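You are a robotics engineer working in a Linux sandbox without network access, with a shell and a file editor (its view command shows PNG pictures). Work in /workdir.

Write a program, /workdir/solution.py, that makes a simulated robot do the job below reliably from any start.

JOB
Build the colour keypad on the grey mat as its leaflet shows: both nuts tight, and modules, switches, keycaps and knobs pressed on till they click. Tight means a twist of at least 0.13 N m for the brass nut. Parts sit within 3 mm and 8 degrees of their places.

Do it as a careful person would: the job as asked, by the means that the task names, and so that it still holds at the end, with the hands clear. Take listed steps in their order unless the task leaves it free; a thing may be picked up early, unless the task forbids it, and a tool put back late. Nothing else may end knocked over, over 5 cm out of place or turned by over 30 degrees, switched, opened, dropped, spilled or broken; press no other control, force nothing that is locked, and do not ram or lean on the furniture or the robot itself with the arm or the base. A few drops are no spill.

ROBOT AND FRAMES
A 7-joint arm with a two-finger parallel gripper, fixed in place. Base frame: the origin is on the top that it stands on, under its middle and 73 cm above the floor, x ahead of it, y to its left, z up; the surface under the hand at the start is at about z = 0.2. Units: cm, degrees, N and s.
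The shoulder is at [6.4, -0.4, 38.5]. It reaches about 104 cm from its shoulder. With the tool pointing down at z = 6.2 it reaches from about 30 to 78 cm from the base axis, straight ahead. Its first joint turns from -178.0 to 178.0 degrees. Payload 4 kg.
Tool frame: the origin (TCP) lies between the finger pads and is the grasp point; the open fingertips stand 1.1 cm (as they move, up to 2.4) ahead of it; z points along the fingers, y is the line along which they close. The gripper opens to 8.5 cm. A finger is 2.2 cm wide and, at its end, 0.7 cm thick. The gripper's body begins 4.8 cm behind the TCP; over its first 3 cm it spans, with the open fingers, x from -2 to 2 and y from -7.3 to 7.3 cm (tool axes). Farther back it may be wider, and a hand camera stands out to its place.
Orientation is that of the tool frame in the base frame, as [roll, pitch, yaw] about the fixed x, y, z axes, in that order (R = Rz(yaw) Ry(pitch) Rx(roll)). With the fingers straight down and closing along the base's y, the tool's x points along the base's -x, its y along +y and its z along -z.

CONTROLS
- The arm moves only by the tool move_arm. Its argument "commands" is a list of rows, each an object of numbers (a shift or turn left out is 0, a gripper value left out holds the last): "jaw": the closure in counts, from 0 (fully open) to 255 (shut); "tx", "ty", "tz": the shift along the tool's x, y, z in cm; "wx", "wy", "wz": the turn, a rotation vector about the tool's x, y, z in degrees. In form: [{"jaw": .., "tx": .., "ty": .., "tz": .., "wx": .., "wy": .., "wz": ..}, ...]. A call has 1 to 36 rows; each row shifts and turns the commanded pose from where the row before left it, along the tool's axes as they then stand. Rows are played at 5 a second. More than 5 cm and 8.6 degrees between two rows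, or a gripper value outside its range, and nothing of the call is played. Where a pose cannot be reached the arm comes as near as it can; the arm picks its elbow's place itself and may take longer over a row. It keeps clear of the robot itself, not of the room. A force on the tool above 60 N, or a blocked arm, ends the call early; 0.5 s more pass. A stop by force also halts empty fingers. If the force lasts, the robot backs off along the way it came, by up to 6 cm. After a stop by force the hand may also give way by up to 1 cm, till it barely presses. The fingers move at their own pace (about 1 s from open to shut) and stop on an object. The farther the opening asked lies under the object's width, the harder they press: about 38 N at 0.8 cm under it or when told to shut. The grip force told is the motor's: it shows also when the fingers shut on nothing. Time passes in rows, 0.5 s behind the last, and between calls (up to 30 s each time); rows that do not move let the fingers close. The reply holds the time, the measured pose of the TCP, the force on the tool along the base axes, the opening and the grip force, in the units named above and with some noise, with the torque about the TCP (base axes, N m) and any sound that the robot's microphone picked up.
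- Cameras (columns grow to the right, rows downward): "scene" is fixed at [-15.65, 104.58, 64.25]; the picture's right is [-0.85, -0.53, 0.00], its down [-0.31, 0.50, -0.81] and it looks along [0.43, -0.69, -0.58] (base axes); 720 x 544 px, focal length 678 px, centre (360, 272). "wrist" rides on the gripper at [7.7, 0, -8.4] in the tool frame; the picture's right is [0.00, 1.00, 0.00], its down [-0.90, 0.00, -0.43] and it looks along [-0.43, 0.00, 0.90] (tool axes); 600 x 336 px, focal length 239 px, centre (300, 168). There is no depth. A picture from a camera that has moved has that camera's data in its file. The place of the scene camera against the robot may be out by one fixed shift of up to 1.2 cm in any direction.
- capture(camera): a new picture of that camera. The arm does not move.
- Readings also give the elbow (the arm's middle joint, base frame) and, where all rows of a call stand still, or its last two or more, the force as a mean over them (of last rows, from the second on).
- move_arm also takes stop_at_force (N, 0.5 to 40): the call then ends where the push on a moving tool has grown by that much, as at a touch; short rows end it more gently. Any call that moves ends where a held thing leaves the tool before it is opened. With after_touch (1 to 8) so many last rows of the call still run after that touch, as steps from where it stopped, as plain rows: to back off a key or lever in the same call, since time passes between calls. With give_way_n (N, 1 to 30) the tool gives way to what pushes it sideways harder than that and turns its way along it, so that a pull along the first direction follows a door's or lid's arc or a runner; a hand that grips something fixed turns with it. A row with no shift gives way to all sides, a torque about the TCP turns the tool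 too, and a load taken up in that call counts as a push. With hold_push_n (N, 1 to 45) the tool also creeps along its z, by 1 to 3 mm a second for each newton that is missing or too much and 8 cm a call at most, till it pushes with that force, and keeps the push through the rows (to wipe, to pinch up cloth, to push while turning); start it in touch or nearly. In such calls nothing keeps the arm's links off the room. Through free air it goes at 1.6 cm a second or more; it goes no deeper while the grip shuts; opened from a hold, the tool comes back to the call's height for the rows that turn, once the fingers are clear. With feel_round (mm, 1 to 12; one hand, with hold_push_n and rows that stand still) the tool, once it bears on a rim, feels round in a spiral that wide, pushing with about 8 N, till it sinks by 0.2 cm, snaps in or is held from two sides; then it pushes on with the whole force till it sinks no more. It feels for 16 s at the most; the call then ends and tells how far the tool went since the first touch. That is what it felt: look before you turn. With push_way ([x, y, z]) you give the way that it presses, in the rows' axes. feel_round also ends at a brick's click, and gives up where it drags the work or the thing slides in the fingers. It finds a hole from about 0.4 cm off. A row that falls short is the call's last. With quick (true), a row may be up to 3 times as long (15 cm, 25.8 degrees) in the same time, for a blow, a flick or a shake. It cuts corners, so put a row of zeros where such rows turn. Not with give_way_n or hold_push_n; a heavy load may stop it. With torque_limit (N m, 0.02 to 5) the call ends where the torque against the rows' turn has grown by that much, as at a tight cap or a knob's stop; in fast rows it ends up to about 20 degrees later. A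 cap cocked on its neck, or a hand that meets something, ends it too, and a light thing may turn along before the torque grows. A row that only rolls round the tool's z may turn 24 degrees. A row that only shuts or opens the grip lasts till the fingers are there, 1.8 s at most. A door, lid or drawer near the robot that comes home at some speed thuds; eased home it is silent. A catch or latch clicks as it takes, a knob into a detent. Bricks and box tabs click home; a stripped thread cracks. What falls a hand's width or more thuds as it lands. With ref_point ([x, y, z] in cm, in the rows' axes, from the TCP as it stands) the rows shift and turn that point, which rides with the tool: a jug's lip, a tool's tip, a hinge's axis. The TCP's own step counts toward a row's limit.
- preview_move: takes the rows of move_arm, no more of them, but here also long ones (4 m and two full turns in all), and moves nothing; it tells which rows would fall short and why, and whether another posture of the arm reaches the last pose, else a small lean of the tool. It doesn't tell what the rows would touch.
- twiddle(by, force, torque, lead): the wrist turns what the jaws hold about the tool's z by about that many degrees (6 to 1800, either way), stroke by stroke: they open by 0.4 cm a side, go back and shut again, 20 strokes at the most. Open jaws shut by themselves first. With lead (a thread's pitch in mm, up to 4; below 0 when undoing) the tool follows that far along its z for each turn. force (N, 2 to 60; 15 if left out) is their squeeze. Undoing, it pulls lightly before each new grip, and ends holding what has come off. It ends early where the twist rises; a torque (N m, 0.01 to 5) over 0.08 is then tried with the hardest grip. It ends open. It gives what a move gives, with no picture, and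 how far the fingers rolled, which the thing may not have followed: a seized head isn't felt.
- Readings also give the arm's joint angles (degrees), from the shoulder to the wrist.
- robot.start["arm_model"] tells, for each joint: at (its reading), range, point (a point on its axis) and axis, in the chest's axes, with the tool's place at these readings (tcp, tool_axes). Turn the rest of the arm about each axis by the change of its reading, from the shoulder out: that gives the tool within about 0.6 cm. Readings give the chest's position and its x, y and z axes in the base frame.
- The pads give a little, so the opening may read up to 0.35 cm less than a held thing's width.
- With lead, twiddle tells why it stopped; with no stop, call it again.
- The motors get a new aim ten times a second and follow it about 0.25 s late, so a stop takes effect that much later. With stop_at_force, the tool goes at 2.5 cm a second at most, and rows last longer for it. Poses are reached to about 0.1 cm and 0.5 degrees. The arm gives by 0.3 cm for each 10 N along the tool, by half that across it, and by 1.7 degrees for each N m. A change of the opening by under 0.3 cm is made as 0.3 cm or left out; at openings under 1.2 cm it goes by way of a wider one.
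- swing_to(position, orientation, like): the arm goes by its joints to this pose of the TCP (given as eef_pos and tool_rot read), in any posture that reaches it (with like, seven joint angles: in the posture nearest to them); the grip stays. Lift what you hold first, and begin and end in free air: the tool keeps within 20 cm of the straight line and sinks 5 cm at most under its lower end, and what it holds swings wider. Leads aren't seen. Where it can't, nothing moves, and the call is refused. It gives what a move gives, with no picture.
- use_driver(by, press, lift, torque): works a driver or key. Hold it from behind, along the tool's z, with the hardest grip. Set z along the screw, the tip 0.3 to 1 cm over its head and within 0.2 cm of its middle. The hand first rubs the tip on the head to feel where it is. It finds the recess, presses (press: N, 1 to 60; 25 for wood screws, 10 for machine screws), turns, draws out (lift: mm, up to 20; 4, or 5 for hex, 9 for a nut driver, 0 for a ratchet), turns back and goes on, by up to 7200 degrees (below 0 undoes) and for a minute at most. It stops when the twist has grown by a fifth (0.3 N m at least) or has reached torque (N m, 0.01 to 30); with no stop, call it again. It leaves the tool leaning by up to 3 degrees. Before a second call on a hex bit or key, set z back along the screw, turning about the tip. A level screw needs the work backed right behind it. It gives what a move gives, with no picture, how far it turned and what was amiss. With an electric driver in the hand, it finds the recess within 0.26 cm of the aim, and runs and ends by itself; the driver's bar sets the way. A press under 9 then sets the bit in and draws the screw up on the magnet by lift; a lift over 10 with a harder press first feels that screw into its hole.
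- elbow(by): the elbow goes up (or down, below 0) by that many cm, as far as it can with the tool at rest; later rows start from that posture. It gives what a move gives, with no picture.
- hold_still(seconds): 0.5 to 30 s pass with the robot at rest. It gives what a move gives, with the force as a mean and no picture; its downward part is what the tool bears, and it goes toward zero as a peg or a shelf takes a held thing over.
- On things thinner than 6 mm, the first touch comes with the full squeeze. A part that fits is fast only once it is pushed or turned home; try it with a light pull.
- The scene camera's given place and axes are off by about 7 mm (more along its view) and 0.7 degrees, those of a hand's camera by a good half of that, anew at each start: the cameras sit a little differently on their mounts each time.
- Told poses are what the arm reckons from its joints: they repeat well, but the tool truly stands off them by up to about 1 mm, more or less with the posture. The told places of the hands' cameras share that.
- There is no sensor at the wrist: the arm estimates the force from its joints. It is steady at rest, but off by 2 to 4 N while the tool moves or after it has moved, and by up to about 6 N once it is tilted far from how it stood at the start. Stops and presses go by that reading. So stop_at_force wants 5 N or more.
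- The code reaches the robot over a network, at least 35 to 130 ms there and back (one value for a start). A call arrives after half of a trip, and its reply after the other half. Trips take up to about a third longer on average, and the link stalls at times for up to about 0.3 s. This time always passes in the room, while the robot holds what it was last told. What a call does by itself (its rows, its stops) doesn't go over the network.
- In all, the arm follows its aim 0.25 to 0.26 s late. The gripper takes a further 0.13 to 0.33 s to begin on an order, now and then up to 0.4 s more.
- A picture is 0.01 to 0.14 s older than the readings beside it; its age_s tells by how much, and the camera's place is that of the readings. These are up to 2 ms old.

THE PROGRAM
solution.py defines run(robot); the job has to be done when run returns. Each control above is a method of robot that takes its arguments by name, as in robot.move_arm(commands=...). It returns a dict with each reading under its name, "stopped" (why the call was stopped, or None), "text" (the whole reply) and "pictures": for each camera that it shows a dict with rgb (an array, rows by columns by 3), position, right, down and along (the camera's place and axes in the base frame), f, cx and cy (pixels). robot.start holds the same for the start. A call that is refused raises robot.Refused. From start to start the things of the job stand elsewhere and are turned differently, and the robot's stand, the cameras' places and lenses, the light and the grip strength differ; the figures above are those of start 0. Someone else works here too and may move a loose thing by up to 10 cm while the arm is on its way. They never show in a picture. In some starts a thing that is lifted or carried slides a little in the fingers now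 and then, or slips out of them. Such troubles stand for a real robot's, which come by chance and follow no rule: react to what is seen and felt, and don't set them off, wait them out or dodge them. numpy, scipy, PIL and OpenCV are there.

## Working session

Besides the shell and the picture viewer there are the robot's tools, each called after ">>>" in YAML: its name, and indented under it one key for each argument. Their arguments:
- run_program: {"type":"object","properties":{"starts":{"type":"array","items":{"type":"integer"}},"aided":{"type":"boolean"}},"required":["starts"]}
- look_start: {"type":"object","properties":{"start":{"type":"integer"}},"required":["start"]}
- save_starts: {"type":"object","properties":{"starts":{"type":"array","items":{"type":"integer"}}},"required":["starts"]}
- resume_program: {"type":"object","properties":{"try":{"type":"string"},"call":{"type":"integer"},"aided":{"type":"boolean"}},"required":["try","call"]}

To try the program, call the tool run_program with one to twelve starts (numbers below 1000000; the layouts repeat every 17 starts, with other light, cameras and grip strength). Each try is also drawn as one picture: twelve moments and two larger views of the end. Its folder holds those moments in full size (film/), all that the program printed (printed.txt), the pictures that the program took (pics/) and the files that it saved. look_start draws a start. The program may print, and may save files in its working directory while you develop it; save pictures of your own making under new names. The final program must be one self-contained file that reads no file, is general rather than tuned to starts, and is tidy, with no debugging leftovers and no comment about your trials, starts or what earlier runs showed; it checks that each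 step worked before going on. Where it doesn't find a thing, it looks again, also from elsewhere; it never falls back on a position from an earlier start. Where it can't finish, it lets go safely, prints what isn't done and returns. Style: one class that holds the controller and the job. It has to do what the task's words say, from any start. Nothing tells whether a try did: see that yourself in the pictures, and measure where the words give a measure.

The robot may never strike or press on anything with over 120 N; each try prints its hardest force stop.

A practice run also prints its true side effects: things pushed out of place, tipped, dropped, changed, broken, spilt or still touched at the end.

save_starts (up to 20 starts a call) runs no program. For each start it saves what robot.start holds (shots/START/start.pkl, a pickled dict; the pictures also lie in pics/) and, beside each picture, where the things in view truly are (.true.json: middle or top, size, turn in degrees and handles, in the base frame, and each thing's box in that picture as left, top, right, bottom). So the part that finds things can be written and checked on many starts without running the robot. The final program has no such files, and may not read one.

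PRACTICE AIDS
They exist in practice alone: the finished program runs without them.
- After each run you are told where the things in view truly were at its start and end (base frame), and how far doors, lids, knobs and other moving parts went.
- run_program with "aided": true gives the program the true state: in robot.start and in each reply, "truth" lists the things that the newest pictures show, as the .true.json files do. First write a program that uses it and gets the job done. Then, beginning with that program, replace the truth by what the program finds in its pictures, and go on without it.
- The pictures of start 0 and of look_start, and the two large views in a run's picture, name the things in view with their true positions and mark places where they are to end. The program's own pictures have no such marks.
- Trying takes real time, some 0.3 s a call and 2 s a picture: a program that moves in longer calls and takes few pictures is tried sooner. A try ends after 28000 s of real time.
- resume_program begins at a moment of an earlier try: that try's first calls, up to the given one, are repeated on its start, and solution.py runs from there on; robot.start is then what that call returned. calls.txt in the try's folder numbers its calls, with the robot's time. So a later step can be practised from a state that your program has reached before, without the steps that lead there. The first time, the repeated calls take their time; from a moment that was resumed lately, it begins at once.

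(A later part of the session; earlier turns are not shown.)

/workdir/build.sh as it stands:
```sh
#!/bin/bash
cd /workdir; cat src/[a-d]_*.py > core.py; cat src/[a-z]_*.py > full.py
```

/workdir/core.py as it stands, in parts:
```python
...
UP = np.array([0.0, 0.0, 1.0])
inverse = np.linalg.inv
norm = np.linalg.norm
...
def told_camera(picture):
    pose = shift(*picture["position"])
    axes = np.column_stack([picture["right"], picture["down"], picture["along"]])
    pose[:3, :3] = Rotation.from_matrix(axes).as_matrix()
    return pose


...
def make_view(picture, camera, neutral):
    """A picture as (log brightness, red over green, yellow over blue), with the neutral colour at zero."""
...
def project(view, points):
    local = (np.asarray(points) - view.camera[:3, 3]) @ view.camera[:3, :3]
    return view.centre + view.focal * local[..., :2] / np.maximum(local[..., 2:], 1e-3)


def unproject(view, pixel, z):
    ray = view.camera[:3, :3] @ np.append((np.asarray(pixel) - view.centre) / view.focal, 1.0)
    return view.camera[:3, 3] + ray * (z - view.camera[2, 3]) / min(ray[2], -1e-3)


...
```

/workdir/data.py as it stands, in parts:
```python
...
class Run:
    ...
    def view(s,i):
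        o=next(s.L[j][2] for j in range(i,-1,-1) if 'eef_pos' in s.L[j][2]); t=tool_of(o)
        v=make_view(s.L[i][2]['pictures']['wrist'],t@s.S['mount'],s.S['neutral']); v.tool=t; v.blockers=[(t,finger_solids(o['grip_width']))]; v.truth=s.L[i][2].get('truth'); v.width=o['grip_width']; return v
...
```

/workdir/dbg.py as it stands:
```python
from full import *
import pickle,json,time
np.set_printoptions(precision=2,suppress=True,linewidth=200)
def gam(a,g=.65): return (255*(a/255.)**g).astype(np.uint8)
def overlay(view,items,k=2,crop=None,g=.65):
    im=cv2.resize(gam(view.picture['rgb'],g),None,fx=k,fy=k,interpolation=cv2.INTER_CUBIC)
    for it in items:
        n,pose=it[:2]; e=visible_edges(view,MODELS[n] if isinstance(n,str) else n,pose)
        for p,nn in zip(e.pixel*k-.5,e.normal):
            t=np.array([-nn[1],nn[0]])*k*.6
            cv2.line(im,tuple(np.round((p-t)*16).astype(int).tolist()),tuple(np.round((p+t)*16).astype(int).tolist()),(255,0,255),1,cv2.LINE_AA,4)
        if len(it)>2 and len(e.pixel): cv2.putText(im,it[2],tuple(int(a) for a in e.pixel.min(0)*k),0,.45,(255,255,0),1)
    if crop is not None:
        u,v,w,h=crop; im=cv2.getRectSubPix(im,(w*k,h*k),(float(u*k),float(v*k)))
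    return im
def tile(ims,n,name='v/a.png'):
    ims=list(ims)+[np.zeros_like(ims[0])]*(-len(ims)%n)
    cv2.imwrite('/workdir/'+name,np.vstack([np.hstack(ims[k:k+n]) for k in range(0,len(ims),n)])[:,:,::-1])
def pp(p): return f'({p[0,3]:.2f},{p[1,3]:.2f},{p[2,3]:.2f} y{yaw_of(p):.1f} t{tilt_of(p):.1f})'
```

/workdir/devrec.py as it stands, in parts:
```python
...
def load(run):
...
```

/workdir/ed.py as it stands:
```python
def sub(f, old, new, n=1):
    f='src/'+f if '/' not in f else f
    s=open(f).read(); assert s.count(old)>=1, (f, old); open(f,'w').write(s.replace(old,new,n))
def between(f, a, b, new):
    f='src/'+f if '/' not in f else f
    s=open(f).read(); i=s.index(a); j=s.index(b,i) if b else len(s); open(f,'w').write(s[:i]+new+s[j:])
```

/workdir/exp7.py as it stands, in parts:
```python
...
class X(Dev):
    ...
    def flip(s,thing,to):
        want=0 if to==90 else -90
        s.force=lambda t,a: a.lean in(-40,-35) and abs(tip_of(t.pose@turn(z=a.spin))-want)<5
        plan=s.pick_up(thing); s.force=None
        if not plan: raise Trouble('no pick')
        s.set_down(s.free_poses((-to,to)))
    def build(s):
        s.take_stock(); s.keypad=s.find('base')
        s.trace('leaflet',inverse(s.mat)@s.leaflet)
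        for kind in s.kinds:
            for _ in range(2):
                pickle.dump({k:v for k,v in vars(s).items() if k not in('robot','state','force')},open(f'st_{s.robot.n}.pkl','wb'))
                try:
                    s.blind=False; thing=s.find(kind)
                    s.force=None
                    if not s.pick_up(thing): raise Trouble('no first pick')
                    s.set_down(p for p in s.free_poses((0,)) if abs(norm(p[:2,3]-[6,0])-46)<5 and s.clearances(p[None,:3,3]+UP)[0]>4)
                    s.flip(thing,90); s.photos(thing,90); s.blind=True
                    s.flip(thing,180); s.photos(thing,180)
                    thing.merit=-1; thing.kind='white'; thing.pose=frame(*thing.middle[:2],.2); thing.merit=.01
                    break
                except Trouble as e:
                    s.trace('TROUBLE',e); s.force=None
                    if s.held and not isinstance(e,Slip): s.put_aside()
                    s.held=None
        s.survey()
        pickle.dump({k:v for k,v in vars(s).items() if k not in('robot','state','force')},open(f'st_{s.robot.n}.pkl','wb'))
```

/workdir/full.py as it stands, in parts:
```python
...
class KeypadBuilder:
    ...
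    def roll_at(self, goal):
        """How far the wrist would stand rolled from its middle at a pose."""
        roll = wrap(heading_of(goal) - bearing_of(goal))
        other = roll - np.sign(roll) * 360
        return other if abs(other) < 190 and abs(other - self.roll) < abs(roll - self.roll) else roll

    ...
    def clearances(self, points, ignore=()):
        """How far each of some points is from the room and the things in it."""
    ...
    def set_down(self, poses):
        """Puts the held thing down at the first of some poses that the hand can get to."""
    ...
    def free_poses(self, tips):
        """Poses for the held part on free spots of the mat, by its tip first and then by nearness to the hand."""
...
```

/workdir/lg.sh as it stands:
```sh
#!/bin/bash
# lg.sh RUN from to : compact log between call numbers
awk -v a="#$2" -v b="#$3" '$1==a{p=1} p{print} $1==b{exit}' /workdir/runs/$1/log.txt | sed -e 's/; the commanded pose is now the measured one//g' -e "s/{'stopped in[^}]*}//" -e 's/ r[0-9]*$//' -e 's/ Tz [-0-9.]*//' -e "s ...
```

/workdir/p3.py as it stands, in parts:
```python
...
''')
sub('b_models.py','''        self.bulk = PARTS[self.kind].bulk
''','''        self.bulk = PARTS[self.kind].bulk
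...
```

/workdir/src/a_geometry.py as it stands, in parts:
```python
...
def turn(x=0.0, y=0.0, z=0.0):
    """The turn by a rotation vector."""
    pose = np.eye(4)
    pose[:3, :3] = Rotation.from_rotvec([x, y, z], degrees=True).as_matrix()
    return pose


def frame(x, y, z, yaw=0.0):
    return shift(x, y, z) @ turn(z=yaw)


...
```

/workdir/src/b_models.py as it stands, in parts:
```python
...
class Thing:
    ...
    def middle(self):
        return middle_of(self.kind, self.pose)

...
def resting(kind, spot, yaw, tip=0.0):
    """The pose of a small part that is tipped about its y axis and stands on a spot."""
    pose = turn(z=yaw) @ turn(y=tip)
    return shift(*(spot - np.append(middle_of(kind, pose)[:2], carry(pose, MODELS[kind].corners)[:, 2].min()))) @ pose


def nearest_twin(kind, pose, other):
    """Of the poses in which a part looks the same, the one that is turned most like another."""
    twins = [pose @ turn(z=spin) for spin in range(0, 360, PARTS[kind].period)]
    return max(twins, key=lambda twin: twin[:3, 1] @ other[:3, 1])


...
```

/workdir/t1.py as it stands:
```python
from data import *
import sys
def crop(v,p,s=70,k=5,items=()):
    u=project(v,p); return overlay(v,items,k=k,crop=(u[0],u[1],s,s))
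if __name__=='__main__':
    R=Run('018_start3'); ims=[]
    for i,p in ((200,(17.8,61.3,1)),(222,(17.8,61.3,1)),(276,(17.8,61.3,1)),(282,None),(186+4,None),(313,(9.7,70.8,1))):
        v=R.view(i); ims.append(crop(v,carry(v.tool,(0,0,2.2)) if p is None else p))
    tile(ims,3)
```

>>> run_program:
  starts: [7]
  aided: true

```text
start 7: the program ran to its end; ended at 370 s after 211 calls; force stops 0; side effects: none; picture: runs/020_start7/film.png
truly, at the start (base frame, cm): keypad base middle [20.7, 42.2, 1.9], turned -91.0 degrees; keypad board middle [32.8, 38.7, 2.4], turned -90.0 degrees; switch plate middle [41.4, 43.0, 1.4], turned -90.0 degrees; brass nut middle [24.8, 61.4, 0.9], turned 119.0 degrees; brass nut middle [40.6, 59.9, 0.9], turned 165.0 degrees; radio module middle [20.2, 70.9, 0.8], turned 116.0 degrees; screen module middle [15.6, 62.5, 0.9], turned -32.0 degrees; key switch middle [30.8, 57.3, 1.1], turned -173.0 degrees; key switch middle [36.0, 66.0, 1.1], turned -170.0 degrees; key switch middle [35.2, 70.4, 1.1], turned 147.0 degrees; key switch middle [27.1, 56.2, 1.1], turned 95.0 degrees; key switch middle [34.1, 62.1, 1.1], turned -8.0 degrees; key switch middle [29.4, 63.0, 1.1], turned -171.0 degrees; red keycap middle [39.0, 25.7, 0.8], turned -33.0 degrees; green keycap middle [39.3, 21.2, 0.8], turned -109.0 degrees; blue keycap middle [21.4, 25.8, 0.8], turned 179.0 degrees
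truly, at the end (base frame, cm): keypad base middle [20.7, 42.2, 1.9], turned -91.0 degrees; keypad board middle [32.8, 38.7, 2.4], turned -90.0 degrees; switch plate middle [41.4, 43.0, 1.4], turned -90.0 degrees; brass nut middle [44.1, 27.0, 1.2], turned -90.0 degrees; brass nut middle [40.6, 59.9, 0.9], turned 165.0 degrees; radio module middle [22.0, 63.1, 0.9], turned 80.0 degrees; screen module middle [18.0, 59.0, 0.9], turned -100.0 degrees; key switch middle [32.0, 57.0, 1.1], turned 150.0 degrees; key switch middle [36.0, 66.0, 1.1], turned -170.0 degrees; key switch middle [35.2, 70.4, 1.1], turned 147.0 degrees; key switch middle [27.1, 56.2, 1.1], turned 95.0 degrees; key switch middle [34.1, 62.1, 1.1], turned -8.0 degrees; key switch middle [28.0, 60.9, 1.1], turned 170.0 degrees; red keycap middle [34.0, 23.0, 0.8], turned -50.0 degrees; green keycap middle [39.3, 21.2, 0.8], turned -109.0 degrees; blue keycap middle [21.4, 25.8, 0.8], turned 179.0 degrees
done 0 slips []
```

```bash
cd /workdir && grep '^>' runs/020_start7/log.txt | cut -c1-230; ./lg.sh 020_start7 29 70 190 | grep -v "capture\|^>" | sed -e 's/ t[0-9.]*$//'
```

```text
> leaflet (0.09,17.87,-0.20 y-0.1 t60.0)
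> grasp nut (24.78,61.27,0.20 y-4.1 t0.0) 0.74 0.73 0 0 1.21
> set down nut (44.09,27.01,0.20 y40.0 t0.0) 0.10
> grasp nut (44.24,27.13,0.20 y46.7 t0.0) 0.58 1.13 -40 0 0.53
> set down nut (44.79,27.01,1.25 y-0.0 t90.0) 50.00
> PHOTO 51 90 nut (44.79,27.01,1.25 y-0.0 t90.0) [([44.1, 26.8, 1.3], -90.0, 90, [-0.1, 2.6]), ([40.6, 59.9, 0.9], 165.0, 0, [0.2, 1.6])]
> PHOTO 57 90 nut (44.79,27.01,1.25 y-0.0 t90.0) [([44.1, 26.8, 1.3], -90.0, 90, [-0.1, 2.6]), ([40.6, 59.9, 0.9], 165.0, 0, [0.2, 1.6])]
> TROUBLE there is no room to take the nut
> grasp nut (44.89,26.71,1.25 y-0.0 t90.0) 0.50 1.05 50 0 1.03
> set down nut (44.09,27.01,0.20 y80.0 t0.0) 40.02
> grasp nut (44.05,27.02,0.20 y79.6 t0.0) 0.53 1.08 -40 0 0.53
> set down nut (44.79,27.01,1.25 y-0.0 t90.0) 49.80
> PHOTO 81 90 nut (44.79,27.01,1.25 y-0.0 t90.0) [([44.1, 27.0, 1.2], -90.0, 90, [-0.1, 2.5]), ([40.6, 59.9, 0.9], 165.0, 0, [0.2, 1.6])]
> PHOTO 89 90 nut (44.79,27.01,1.25 y-0.0 t90.0) [([44.1, 27.0, 1.2], -90.0, 90, [-0.1, 2.5]), ([40.6, 59.9, 0.9], 165.0, 0, [0.2, 1.6])]
> TROUBLE there is no room to take the nut
> grasp radio (20.31,70.75,0.00 y113.4 t0.0) 0.37 0.37 5 0 0.79
> TROUBLE there is no room to put the radio down
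> set down radio (22.09,63.00,0.20 y80.0 t0.0) 4.80
> grasp radio (22.02,63.12,0.20 y79.6 t0.0) 0.75 1.41 0 0 1.34
> TROUBLE there is no room to put the radio down
> set down radio (22.09,63.00,0.20 y80.0 t0.0) 0.10
> grasp screen (15.69,62.50,0.20 y147.8 t0.0) 0.52 1.49 0 0 2.01
> TROUBLE there is no room to put the screen down
> set down screen (18.09,59.00,0.20 y80.0 t0.0) 0.10
> grasp screen (18.11,59.03,0.20 y80.9 t0.0) 0.53 1.05 0 0 2.55
> TROUBLE there is no room to put the screen down
> set down screen (18.09,59.00,0.20 y80.0 t0.0) 0.00
> grasp switch (29.49,62.97,0.20 y9.5 t0.0) 0.66 1.77 0 0 1.42
> TROUBLE there is no room to put the switch down
> set down switch (28.09,61.00,0.20 y80.0 t0.0) 0.20
> grasp switch (30.79,57.23,0.20 y7.6 t0.0) 0.62 1.80 0 0 0.71
> TROUBLE there is no room to put the switch down
> set down switch (32.09,57.00,0.20 y60.0 t0.0) 0.00
> grasp red (38.98,25.65,0.20 y56.7 t0.0) 0.79 1.51 0 0 1.03
> TROUBLE there is no room to put the red down
> set down red (34.09,23.00,0.20 y40.0 t0.0) 0.00
> grasp red (34.06,22.95,0.20 y40.2 t0.0) 0.80 1.35 0 0 0.97
> TROUBLE there is no room to put the red down
> set down red (34.09,23.00,0.20 y40.0 t0.0) 0.00
> grasp knob (25.37,24.56,0.20 y-0.2 t0.0) 0.73 1.29 0 0 0.65
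> TROUBLE there is no room to put the knob down
> set down knob (26.09,25.00,0.20 y60.0 t0.0) 0.10
> grasp knob (26.09,24.96,0.20 y67.3 t0.0) 0.77 1.32 0 0 1.34
> TROUBLE there is no room to put the knob down
> set down knob (26.09,25.00,0.20 y60.0 t0.0) 0.10
#30 move12  [24.81, 61.3, 8.75] [180.0, 0.0, 74.1] F [-0.4, 1.4, -0.6] w 3.53 0.0   j [66, 66, -17, 59, 18, 58, -9]
#32 move1  [24.71, 61.19, 5.25] [180.0, -0.1, 70.9] F [-1.1, -1.3, 0.2] w 3.53 0.0   j [66, 68, -16, 59, 18, 55, -12]
#33 move6 {'s': 9.0} [24.76, 61.24, 3.07] [180.0, -0.1, 71.0] F [-1.9, 1.7, 1.0] w 3.53 0.1   j [66, 70, -16, 59, 18, 53, -12]
#34 move1  [24.77, 61.25, 3.08] [180.0, -0.1, 71.0] F [-1.8, 1.9, 1.5] w 2.05 24.9   j [66, 70, -16, 59, 18, 53, -12]
#35 move4  [24.77, 61.21, 8.74] [180.0, -0.1, 71.0] F [-1.2, 2.1, 0.2] w 2.05 25.0   j [66, 65, -18, 59, 19, 58, -12]
#36 move12  [44.11, 26.89, 4.62] [-179.8, -0.1, 40.1] F [-1.4, 1.8, -0.3] w 2.05 24.8   j [29, 53, -10, 102, 17, 26, -10]
#37 move7 {'s': np.float64(6.01)} [44.1, 26.98, 3.13] [-179.7, -0.1, 40.1] F [-1.3, 1.3, 0.7] w 2.05 24.7   j [29, 55, -9, 102, 18, 24, -10]
#38 move1  [44.1, 26.98, 3.13] [-179.7, -0.1, 40.1] F [-1.2, 1.3, 1.0] w 2.77 0.0   j [29, 55, -9, 102, 18, 24, -10]
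#39 move3  [44.04, 26.98, 7.14] [-179.7, -0.1, 40.1] F [-1.7, 1.1, -0.9] w 2.77 0.0   j [28, 50, -11, 102, 16, 29, -9]
#40 move14  [44.6, 32.84, 8.15] [179.7, 39.8, 85.0] F [-0.1, 0.4, 0.8] w 3.5 0.1   j [48, 75, -11, 51, 30, 92, 21]
#42 move2  [44.24, 30.03, 4.54] [-180.0, 40.0, 91.7] F [-0.4, 1.9, 1.6] w 3.5 0.1   j [48, 74, -12, 61, 35, 83, 21]
#43 move6 {'s': 9.0} [44.22, 28.59, 2.84] [-180.0, 40.0, 91.7] F [-1.6, 0.8, 1.3] w 3.5 0.0   j [47, 75, -12, 64, 36, 80, 20]
#44 move1  [44.22, 28.61, 2.87] [-180.0, 40.0, 91.6] F [-1.7, 1.0, 1.9] w 2.09 25.1   j [47, 75, -12, 64, 36, 80, 20]
#45 move5  [44.08, 33.0, 8.06] [-180.0, 40.0, 91.6] F [-1.0, 1.6, 0.9] w 2.09 24.3   j [50, 73, -13, 55, 33, 89, 23]
#46 move24  [42.13, 26.98, 4.29] [179.8, -50.2, 0.2] F [-0.4, 0.7, -2.0] w 2.09 24.6   j [86, 72, 26, 130, -42, -39, -42]
#47 move6 {'s': np.float64(9.33)} [42.14, 26.96, 2.79] [179.8, -50.0, 0.2] F [-0.8, 1.4, 0.4] w 2.09 24.3   j [86, 74, 25, 129, -43, -39, -42]
#48 move1  [42.15, 26.96, 2.8] [179.8, -50.0, 0.2] F [-0.9, 1.3, 0.8] w 2.81 0.0   j [86, 74, 25, 129, -43, -39, -42]
#49 move3  [39.07, 26.97, 5.35] [179.8, -50.0, 0.2] F [1.1, 1.4, 0.0] w 2.81 0.1   j [91, 70, 25, 133, -47, -38, -42]
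#50 move11  [38.87, 29.25, 9.72] [-179.9, -11.8, -24.7] F [0.6, 2.1, 1.3] w 2.81 0.0   j [78, 51, 44, 114, -48, 29, -30]
#52 move1  [38.86, 29.24, 13.34] [-179.8, -11.9, -24.7] F [-0.9, 0.5, 1.5] w 2.81 0.0   j [81, 48, 48, 113, -44, 34, -33]
#53 swin0  [38.86, 29.27, 13.31] [179.9, -12.2, -24.9] F [-0.7, 1.5, 0.6] w 2.81 0.1   j [59, 40, 13, 112, 7, 26, -80]
#54 move7  [41.46, 25.79, 11.71] [-179.9, -12.0, 27.9] F [0.3, 1.0, -0.3] w 2.81 0.0   j [33, 39, -5, 120, 30, 10, -38]
#55 move6  [43.67, 22.87, 10.3] [179.9, -12.3, 73.0] F [-1.7, 1.6, -0.1] w 2.81 0.0   j [3, 47, -31, 116, 47, 18, 4]
#56 move5  [44.76, 21.36, 9.63] [-180.0, -11.9, 95.4] F [-0.9, 0.9, 0.6] w 2.81 0.1   j [-8, 54, -44, 111, 50, 30, 30]
#58 move1  [44.8, 21.38, 13.35] [179.9, -11.9, 95.4] F [-0.4, 0.3, -0.8] w 2.81 0.0   j [-11, 52, -49, 110, 47, 36, 32]
#59 swin0  [44.78, 21.35, 13.3] [-179.9, -12.1, 95.4] F [-1.5, 0.7, -0.6] w 2.81 0.0   j [13, 40, -11, 111, -11, 26, 84]
#60 move19  [36.25, 26.97, 7.85] [-179.9, -50.0, -0.2] F [0.5, 1.1, -1.0] w 3.5 0.0   j [41, 79, -46, 134, -64, -101, 0]
#62 move2  [40.85, 27.11, 4.06] [168.8, -49.5, 8.3] F [0.8, 0.6, 0.4] w 3.5 0.0   j [40, 79, -38, 125, -62, -92, 12]
#63 move6 {'s': 9.0} [42.4, 26.92, 2.79] [169.2, -49.4, 8.2] F [-2.9, 2.0, 4.1] w 3.5 0.3   j [38, 80, -36, 123, -59, -90, 12]
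#64 move1  [42.51, 26.98, 2.76] [169.5, -49.5, 8.0] F [0.2, 3.7, 2.0] w 2.05 24.4   j [38, 80, -35, 123, -59, -90, 12]
#65 move6  [36.25, 27.6, 7.87] [169.3, -49.4, 8.2] F [0.8, 1.5, -0.7] w 2.05 24.6   j [45, 76, -43, 129, -71, -96, 8]
#66 move25  [44.44, 28.6, 4.42] [180.0, 40.1, 79.8] F [0.1, 1.4, 2.2] w 2.05 24.8   j [60, 77, 28, 58, -6, 82, 38]
#67 move6 {'s': np.float64(8.67)} [44.31, 28.49, 2.82] [-179.9, 40.1, 79.8] F [-0.2, 0.8, 0.7] w 2.05 24.7   j [60, 79, 28, 58, -6, 81, 37]
#68 move1  [44.36, 28.51, 2.85] [-179.9, 40.1, 80.1] F [-0.9, 2.0, 1.5] w 2.77 0.0   j [60, 79, 28, 58, -6, 81, 37]
#69 move3  [44.77, 31.01, 5.95] [-179.9, 40.0, 80.1] F [-0.5, 2.7, 3.0] w 2.77 0.0   j [60, 78, 28, 52, -6, 88, 37]
#70 move4  [45.11, 32.79, 8.11] [-179.9, 40.1, 80.1] F [-0.7, 0.5, 2.2] w 3.5 0.3   j [60, 78, 28, 46, -5, 93, 36]
```

```bash
cd /workdir && cat > p4.py <<'E'
from ed import *
sub('b_models.py','key=lambda twin: twin[:3, 1] @ other[:3, 1])','key=lambda twin: twin[:2, 1] @ other[:2, 1] - 2 * abs(twin[2, 1] - other[2, 1]))')
sub('./exp7.py',"s.set_down(s.free_poses((-to,to)))","s.set_down(s.at((-to,to)))")
sub('./exp7.py',"s.set_down(p for p in s.free_poses((0,)) if abs(norm(p[:2,3]-[6,0])-46)<5 and s.clearances(p[None,:3,3]+UP)[0]>4)","s.set_down(s.at((0,)))")
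sub('./exp7.py',"    def build(s):","""    def at(s,tips):
        for tip in tips:
            tool=turn(y=tip)@inverse(s.held.grip)
            if tool[2,2]<0 and -41<np.degrees(np.arcsin(tool[2,0]))<61:
                yield from sorted((resting(s.held.kind,s.spot,yaw,tip) for yaw in range(0,360,10)),key=lambda p:abs(s.roll_at(p@inverse(s.held.grip))))
    def build(s):""")
sub('./exp7.py',"for kind in s.kinds:\n","for kind,spot in zip(s.kinds,[(10,54,0),(4,53,0),(10,49,0),(4,48,0),(10,44,0),(4,43,0)]):\n            s.spot=np.array(spot,float)\n")
sub('./exp7.py',"thing.pose=frame(*thing.middle[:2],.2)","thing.pose=frame(*s.spot)")
E
python p4.py; ./build.sh
```

```text
(no output)
```

>>> run_program:
  starts: [7]
  aided: true

```text
start 7: the program ran to its end; ended at 551 s after 288 calls; force stops 1, the hardest at 69 N; side effects: none; picture: runs/021_start7/film.png
truly, at the start (base frame, cm): keypad base middle [20.7, 42.2, 1.9], turned -91.0 degrees; keypad board middle [32.8, 38.7, 2.4], turned -90.0 degrees; switch plate middle [41.4, 43.0, 1.4], turned -90.0 degrees; brass nut middle [24.8, 61.4, 0.9], turned 119.0 degrees; brass nut middle [40.6, 59.9, 0.9], turned 165.0 degrees; radio module middle [20.2, 70.9, 0.8], turned 116.0 degrees; screen module middle [15.6, 62.5, 0.9], turned -32.0 degrees; key switch middle [30.8, 57.3, 1.1], turned -173.0 degrees; key switch middle [36.0, 66.0, 1.1], turned -170.0 degrees; key switch middle [35.2, 70.4, 1.1], turned 147.0 degrees; key switch middle [27.1, 56.2, 1.1], turned 95.0 degrees; key switch middle [34.1, 62.1, 1.1], turned -8.0 degrees; key switch middle [29.4, 63.0, 1.1], turned -171.0 degrees; red keycap middle [39.0, 25.7, 0.8], turned -33.0 degrees; green keycap middle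 [39.3, 21.2, 0.8], turned -109.0 degrees; blue keycap middle [21.4, 25.8, 0.8], turned 179.0 degrees
truly, at the end (base frame, cm): 
done 0 slips []
```

```bash
cd /workdir && grep '^>' runs/021_start7/log.txt | grep -v PHOTO | cut -c1-250;  grep PHOTO runs/021_start7/log.txt | cut -c1-130; grep -n "60 N\|force on\|blocked" runs/021_start7/log.txt | cut -c1-260; cat > t3.py <<'E'
from t1 import *
import re
R=Run(sys.argv[1]); ims=[]
for l in open(f'runs/{sys.argv[1]}/log.txt'):
    m=re.match(r'> PHOTO (\d+) (\d+) (\w+) \(([-\d.]+),([-\d.]+)',l)
    if m:
        v=R.view(int(m[1])); im=crop(v,(float(m[4]),float(m[5]),.8),64,4); cv2.putText(im,f'{m[1]} {m[3]} {m[2]}',(2,14),0,.5,(255,255,0)); ims.append(im)
tile(ims,6)
E
python t3.py 021_start7
```

```text
> leaflet (0.08,17.86,-0.20 y-0.1 t60.0)
> grasp nut (40.60,59.82,0.20 y-4.0 t0.0) 0.75 0.76 0 0 2.97
> set down nut (10.00,54.00,0.00 y90.0 t0.0) 0.10
> grasp nut (9.95,54.12,-0.00 y90.6 t0.0) 0.46 1.01 -35 0 4.68
> set down nut (10.00,54.70,1.05 y90.0 t90.0) 55.00
> TROUBLE there is no room to take the nut
> grasp nut (10.09,54.69,1.05 y89.1 t90.0) 0.37 0.97 50 0 2.55
> set down nut (10.00,54.00,0.00 y140.0 t0.0) 39.69
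> grasp nut (10.04,54.05,-0.00 y146.1 t0.0) 0.42 0.97 -35 0 2.06
> set down nut (10.00,54.70,1.05 y90.0 t90.0) 54.90
> TROUBLE there is no room to take the nut
> grasp radio (20.19,71.02,0.20 y115.0 t0.0) 0.40 0.42 5 0 0.84
> set down radio (4.00,53.00,0.00 y90.0 t0.0) 5.20
> TROUBLE there is no room to take the radio
> grasp radio (3.99,52.71,0.00 y89.2 t0.0) 0.62 1.28 0 0 1.57
> set down radio (4.00,53.00,0.00 y90.0 t0.0) 0.10
> TROUBLE there is no room to take the radio
> grasp screen (15.67,62.49,0.20 y147.8 t0.0) 0.55 1.26 0 0 4.98
> set down screen (10.00,49.00,0.00 y90.0 t0.0) 0.10
> grasp screen (10.06,48.94,-0.00 y90.5 t0.0) 0.74 1.26 -35 0 1.32
> set down screen (10.32,49.56,0.95 y60.0 t90.0) 54.90
> grasp screen (10.32,49.56,0.95 y60.0 t90.0) 0.74 1.00 -35 0 0.58
> set down screen (10.00,49.00,1.30 y60.0 t180.0) 55.00
> STUCK time: 279.4
> grasp switch (34.16,62.12,0.20 y81.9 t0.0) 0.65 1.44 0 0 1.47
> set down switch (4.00,48.00,0.00 y90.0 t0.0) 0.10
> grasp switch (3.94,48.08,-0.00 y88.9 t0.0) 0.47 1.09 -35 0 1.94
> set down switch (4.28,48.78,0.77 y70.0 t90.0) 54.80
> STUCK time: 324.5
> STUCK time: 335.8
> TROUBLE the arm could not get where it had to
> set down switch (20.12,59.00,0.20 y-0.0 t0.0) 35.20
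> grasp switch (29.48,62.97,0.20 y8.8 t0.0) 0.58 1.44 0 0 1.47
> set down switch (4.00,48.00,0.00 y90.0 t0.0) 0.10
> grasp switch (3.97,47.99,-0.00 y88.0 t0.0) 0.42 1.04 -35 0 1.16
> set down switch (4.28,48.78,0.77 y70.0 t90.0) 54.80
> STUCK time: 382.7
> STUCK time: 394.0
> TROUBLE the arm could not get where it had to
> set down switch (30.10,23.00,0.20 y40.0 t0.0) 35.20
> grasp red (38.99,25.64,0.20 y56.9 t0.0) 0.80 0.80 0 0 0.95
> TROUBLE no first pick
> TROUBLE no first pick
> grasp knob (25.40,24.58,0.20 y-8.3 t0.0) 0.72 1.19 0 0 0.60
> set down knob (4.00,43.00,0.00 y90.0 t0.0) 0.10
> grasp knob (4.02,43.13,-0.00 y89.9 t0.0) 0.39 0.85 -40 0 2.48
> set down knob (4.41,43.70,0.89 y60.0 t90.0) 49.90
> STUCK time: 448.5
> STUCK time: 459.4
> TROUBLE the arm could not get where it had to
> set down knob (26.10,25.00,0.20 y-0.0 t0.0) 40.10
> grasp knob (26.00,24.95,0.20 y1.0 t0.0) 0.77 1.32 0 0 0.94
> set down knob (4.00,43.00,0.00 y90.0 t0.0) 0.20
> grasp knob (3.99,43.13,-0.00 y95.9 t0.0) 0.40 0.85 -40 0 2.48
> set down knob (4.41,43.70,0.89 y60.0 t90.0) 49.90
> STUCK time: 504.0
> STUCK time: 513.9
> TROUBLE the arm could not get where it had to
> set down knob (26.10,25.00,0.20 y-0.0 t0.0) 40.10
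> PHOTO 51 90 nut (10.00,54.70,1.05 y90.0 t90.0) [([24.8, 61.4, 0.9], 119.0, 0, [0.2, 1.6]), ([10.1, 54.0, 1.0], -180.0, 90, [-0.5
> PHOTO 56 90 nut (10.00,54.70,1.05 y90.0 t90.0) [([24.8, 61.4, 0.9], 119.0, 0, [0.2, 1.6]), ([10.1, 54.0, 1.0], -180.0, 90, [-0.5
> PHOTO 78 90 nut (10.00,54.70,1.05 y90.0 t90.0) [([24.8, 61.4, 0.9], 119.0, 0, [0.2, 1.6]), ([10.0, 54.0, 1.1], 180.0, 90, [-0.4,
> PHOTO 83 90 nut (10.00,54.70,1.05 y90.0 t90.0) [([24.8, 61.4, 0.9], 119.0, 0, [0.2, 1.6]), ([10.0, 54.0, 1.1], 180.0, 90, [-0.4,
> PHOTO 125 90 screen (10.32,49.56,0.95 y60.0 t90.0) [([10.0, 49.0, 1.0], -120.0, 90, [0.0, 1.9])]
> PHOTO 129 90 screen (10.32,49.56,0.95 y60.0 t90.0) [([10.0, 49.0, 1.0], -120.0, 90, [0.0, 1.9])]
> PHOTO 145 180 screen (10.00,49.00,1.30 y60.0 t180.0) [([10.1, 49.0, 1.2], 60.0, 179, [0.5, 1.8])]
> PHOTO 149 180 screen (10.00,49.00,1.30 y60.0 t180.0) [([10.1, 49.0, 1.2], 60.0, 179, [0.5, 1.8])]
180:#143 swin0  [8.88, 46.08, 2.47] [-179.9, -36.5, 51.7] F [0.3, 0.0, 2.1] Tz -0.07 w 3.88 1.5 the force on the tool passed its limit at 69 N (the readings are from after the stop); the commanded pose is now the measured one {'stops so far': '1, the hardest a
```

View /workdir/v/a.png

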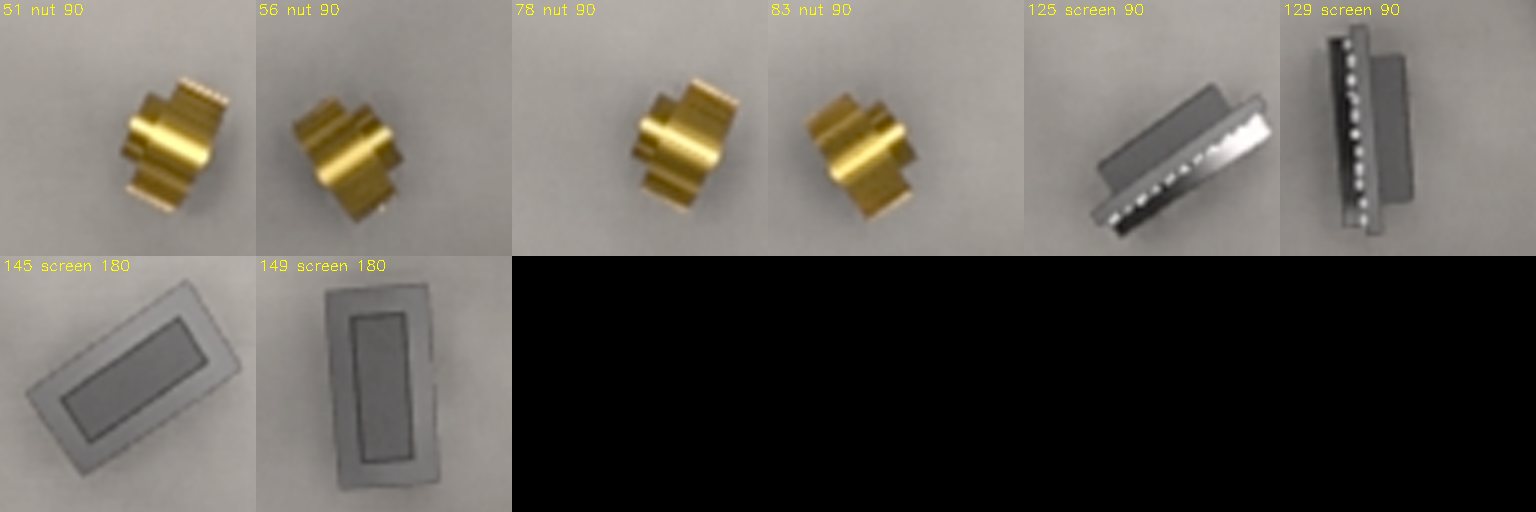

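```bash
cd /workdir && f(){ ./lg.sh 021_start7 $1 $2 420 | grep -v "capture\|^[a-z]" | sed -e 's/ t[0-9.]*$//' -e 's/approached as far as the arm can//' -e 's/F \[[^]]*\]//' -e 's/(1 is at the shoulder)//' | cut -c1-250; }; f 130 146; f 160 176
```

```text
#130 move19  [12.59, 53.22, 8.03] [180.0, 35.0, 60.0]  w 4.86 0.0   j [78, 80, 6, 34, -15, 101, -14]
> grasp screen (10.32,49.56,0.95 y60.0 t90.0) 0.74 1.00 -35 0 0.58
#132 move1  [11.36, 50.99, 4.42] [-180.0, 35.0, 59.6]  w 4.9 0.0   j [79, 79, 5, 44, -15, 92, -13]
#133 move6 {'s': 9.0} [10.65, 49.91, 2.63] [-180.0, 35.0, 59.6]  w 4.86 0.0   j [80, 79, 7, 48, -16, 88, -12]
#134 move1  [10.66, 49.91, 2.64] [-180.0, 35.0, 59.6]  w 3.61 24.3   j [80, 79, 7, 48, -16, 88, -12]
#135 move5  [12.63, 53.16, 8.03] [-180.0, 35.0, 59.5]  w 3.61 25.5   j [79, 80, 7, 34, -16, 100, -14]
> set down screen (10.00,49.00,1.30 y60.0 t180.0) 55.00
#136 move13  [9.22, 47.47, 3.84] [179.8, -54.9, 60.0]  w 3.61 25.1   j [128, 76, 21, 131, -36, -57, -40]
#137 move6 {'s': np.float64(9.67)} [9.23, 47.48, 2.29] [179.8, -54.8, 59.9]  w 3.61 24.7   j [128, 79, 20, 130, -36, -58, -40]
#138 move1  [9.23, 47.48, 2.29] [179.8, -54.8, 59.9]  w 4.33 0.1   j [128, 79, 20, 130, -36, -58, -40]
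#139 move3  [7.98, 45.26, 4.01] [179.8, -54.8, 59.9]  w 4.29 0.0  {'out of reach, ': "row 1 (row 1: the arm would meet the robot's body; short by 1.0 cm and 0.0 degrees)"} j [130, 76, 18, 134, -39, -60, -40]
#140 move13  [7.98, 45.28, 4.29] [179.7, -54.8, 59.9]  w 4.29 0.1  {'out of reach, ': "row 1 (row 1: the arm would meet the robot's body; short by 3.3 cm and 0.0 degrees)"} j [130, 76, 18, 134, -39, -59, -40]
> STUCK time: 279.4
#141 move1  [7.97, 45.29, 4.29] [179.8, -54.8, 59.9]  w 4.29 0.1  {'out of reach, ': "row 1 (row 1: the arm would meet the robot's body; short by 2.0 cm and 0.0 degrees)"} j [130, 76, 18, 134, -39, -59, -40]
#142 move4  [7.99, 45.27, 4.43] [179.8, -54.8, 59.9]  w 4.29 0.0  {'out of reach, ': "row 1 (row 1: the arm would meet the robot's body; short by 3.4 cm and 0.0 degrees)"} j [130, 76, 18, 134, -39, -59, -40]
#143 swin0  [8.88, 46.08, 2.47] [-179.9, -36.5, 51.7]  w 3.88 1.5 the force on the tool passed its limit at 69 N (the readings are from after the stop) {'stops so far': '1, the hardest at 69 N'} j [118, 63, 17, 127, -32, -32, -30]
#144 move11  [4.91, 46.45, 9.43] [-179.9, -11.8, 25.5]  w 4.29 0.2  {'stops so far': '1, the hardest at 69 N'} j [126, 52, 42, 109, -44, 31, -34]
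> PHOTO 145 180 screen (10.00,49.00,1.30 y60.0 t180.0) [([10.1, 49.0, 1.2], 60.0, 179, [0.5, 1.8])]
#146 move13  [9.1, 46.22, 9.4] [-179.9, -11.9, 77.4]  w 4.29 0.1  {'stops so far': '1, the hardest at 69 N'} j [94, 43, 10, 116, -28, 10, 17]
#160 move8  [4.0, 52.97, 8.22] [-179.8, 35.2, 90.0]  w 2.96 0.0  {'stops so far': '1, the hardest at 69 N'} j [93, 81, 5, 30, -6, 104, 0]
> grasp switch (3.94,48.08,-0.00 y88.9 t0.0) 0.47 1.09 -35 0 1.94
#162 move1  [4.0, 50.54, 4.54] [-179.8, 35.2, 89.0]  w 2.96 0.2  {'stops so far': '1, the hardest at 69 N'} j [93, 80, 5, 41, -6, 94, 0]
#163 move6 {'s': 9.0} [3.97, 49.3, 2.79] [-179.8, 35.2, 89.0]  w 2.96 0.1  {'stops so far': '1, the hardest at 69 N'} j [93, 80, 4, 46, -6, 90, 0]
#164 move1  [3.92, 49.29, 2.79] [-179.8, 35.2, 89.0]  w 1.56 25.0  {'stops so far': '1, the hardest at 69 N'} j [93, 80, 4, 46, -6, 90, 0]
#165 move5  [4.08, 53.02, 8.05] [-179.8, 35.2, 89.0]  w 1.56 24.9  {'stops so far': '1, the hardest at 69 N'} j [92, 81, 4, 30, -5, 104, -1]
> set down switch (4.28,48.78,0.77 y70.0 t90.0) 54.80
#166 move15  [3.39, 46.41, 7.7] [-179.8, -51.4, 70.5]  w 1.56 24.1  {'out of reach, ': "row 14 (row 14: the arm would meet the robot's body; short by 0.2 cm and 3.0 degrees)", 'stops so far': '1, the hardest at 69 N'} j [127, 67, 16, 138, -29, -62, -
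> STUCK time: 324.5
#167 move1  [3.28, 46.4, 7.78] [-179.7, -51.3, 70.4]  w 1.56 24.6  {'out of reach, ': "row 1 (row 1: the arm would meet the robot's body; short by 1.9 cm and 0.0 degrees)", 'stops so far': '1, the hardest at 69 N'} j [127, 66, 16, 138, -29, -61, -31]
#168 move3  [3.31, 46.31, 18.34] [-179.8, -51.2, 70.5]  w 1.56 25.3  {'stops so far': '1, the hardest at 69 N'} j [124, 44, 13, 143, -34, -50, -14]
#169 swin0  [28.14, 43.0, 24.21] [179.9, -0.2, 62.8]  w 1.56 24.8  {'stops so far': '1, the hardest at 69 N'} j [63, 33, 0, 93, 0, 54, 0]
#170 move9  [5.1, 46.05, 8.93] [180.0, -50.9, 69.4]  w 1.56 24.5  {'out of reach, ': "row 8 (row 8: the arm would meet the robot's body; short by 2.1 cm and 4.0 degrees)", 'stops so far': '1, the hardest at 69 N'} j [127, 65, 19, 140, -25, -60, -34]
> STUCK time: 335.8
#171 move1  [5.13, 46.05, 8.93] [179.9, -50.8, 69.3]  w 1.56 24.5  {'out of reach, ': "row 1 (row 1: the arm would meet the robot's body; short by 2.0 cm and 0.0 degrees)", 'stops so far': '1, the hardest at 69 N'} j [127, 65, 19, 140, -25, -59, -34]
#172 move3  [5.03, 46.1, 18.31] [180.0, -50.7, 69.5]  w 1.56 25.1  {'stops so far': '1, the hardest at 69 N'} j [124, 44, 18, 144, -30, -48, -18]
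#173 swin0  [28.18, 42.95, 24.21] [-179.9, -0.2, 62.8]  w 1.56 24.6  {'stops so far': '1, the hardest at 69 N'} j [63, 33, 0, 93, 0, 54, 0]
> TROUBLE the arm could not get where it had to
> set down switch (20.12,59.00,0.20 y-0.0 t0.0) 35.20
#174 move14  [21.4, 59.05, 4.59] [-179.8, 35.4, 0.0]  w 1.56 24.2  {'stops so far': '1, the hardest at 69 N'} j [60, 79, 0, 44, -31, 78, -48]
#175 move6 {'s': np.float64(8.35)} [21.3, 59.01, 3.01] [-180.0, 35.3, -0.1]  w 1.56 24.9  {'stops so far': '1, the hardest at 69 N'} j [60, 80, 0, 43, -31, 78, -48]
#176 move1  [21.29, 59.01, 3.0] [-180.0, 35.3, -0.1]  w 2.28 0.1  {'stops so far': '1, the hardest at 69 N'} j [60, 80, 0, 43, -31, 78, -48]
```

```bash
cd /workdir && cat > t2.py <<'E'
from data import *
ims=[]
for k in (14,4,7):
    st=pickle.load(open(f'shots/{k}/start.pkl','rb')); p=st['pictures']['scene']; v=make_view(p,told_camera(p),np.ones(3)*100)
    im=gam(p['rgb']).copy()
    def box(b,c):
        for lv in b.levels:
            cv2.polylines(im,[project(v,lv).astype(np.int32)],True,c)
    for b in STAND: box(b,(255,0,255))
    ims.append(im[:,200:])
    print(k,p['position'])
L=load('runs/019_start31'); p=L[0][2]['pictures']['scene']; v=make_view(p,told_camera(p),np.ones(3)*100)
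print(unproject(v,(586,212),10.5),unproject(v,(531,140),10.5))
for z in (20,30,40,50): print(z,unproject(v,(665,0),z))
tile(ims,3)
E
python t2.py
```

```text
14 [ 10.62 106.96  67.08]
4 [55.94 74.2  79.37]
7 [ -7.59 101.81  67.28]
[-5.35 17.12 10.5 ] [ 5.61  2.39 10.5 ]
20 [-10.51 -35.57  20.  ]
30 [ -8.62 -12.8   30.  ]
40 [-6.73  9.97 40.  ]
50 [-4.84 32.74 50.  ]
```

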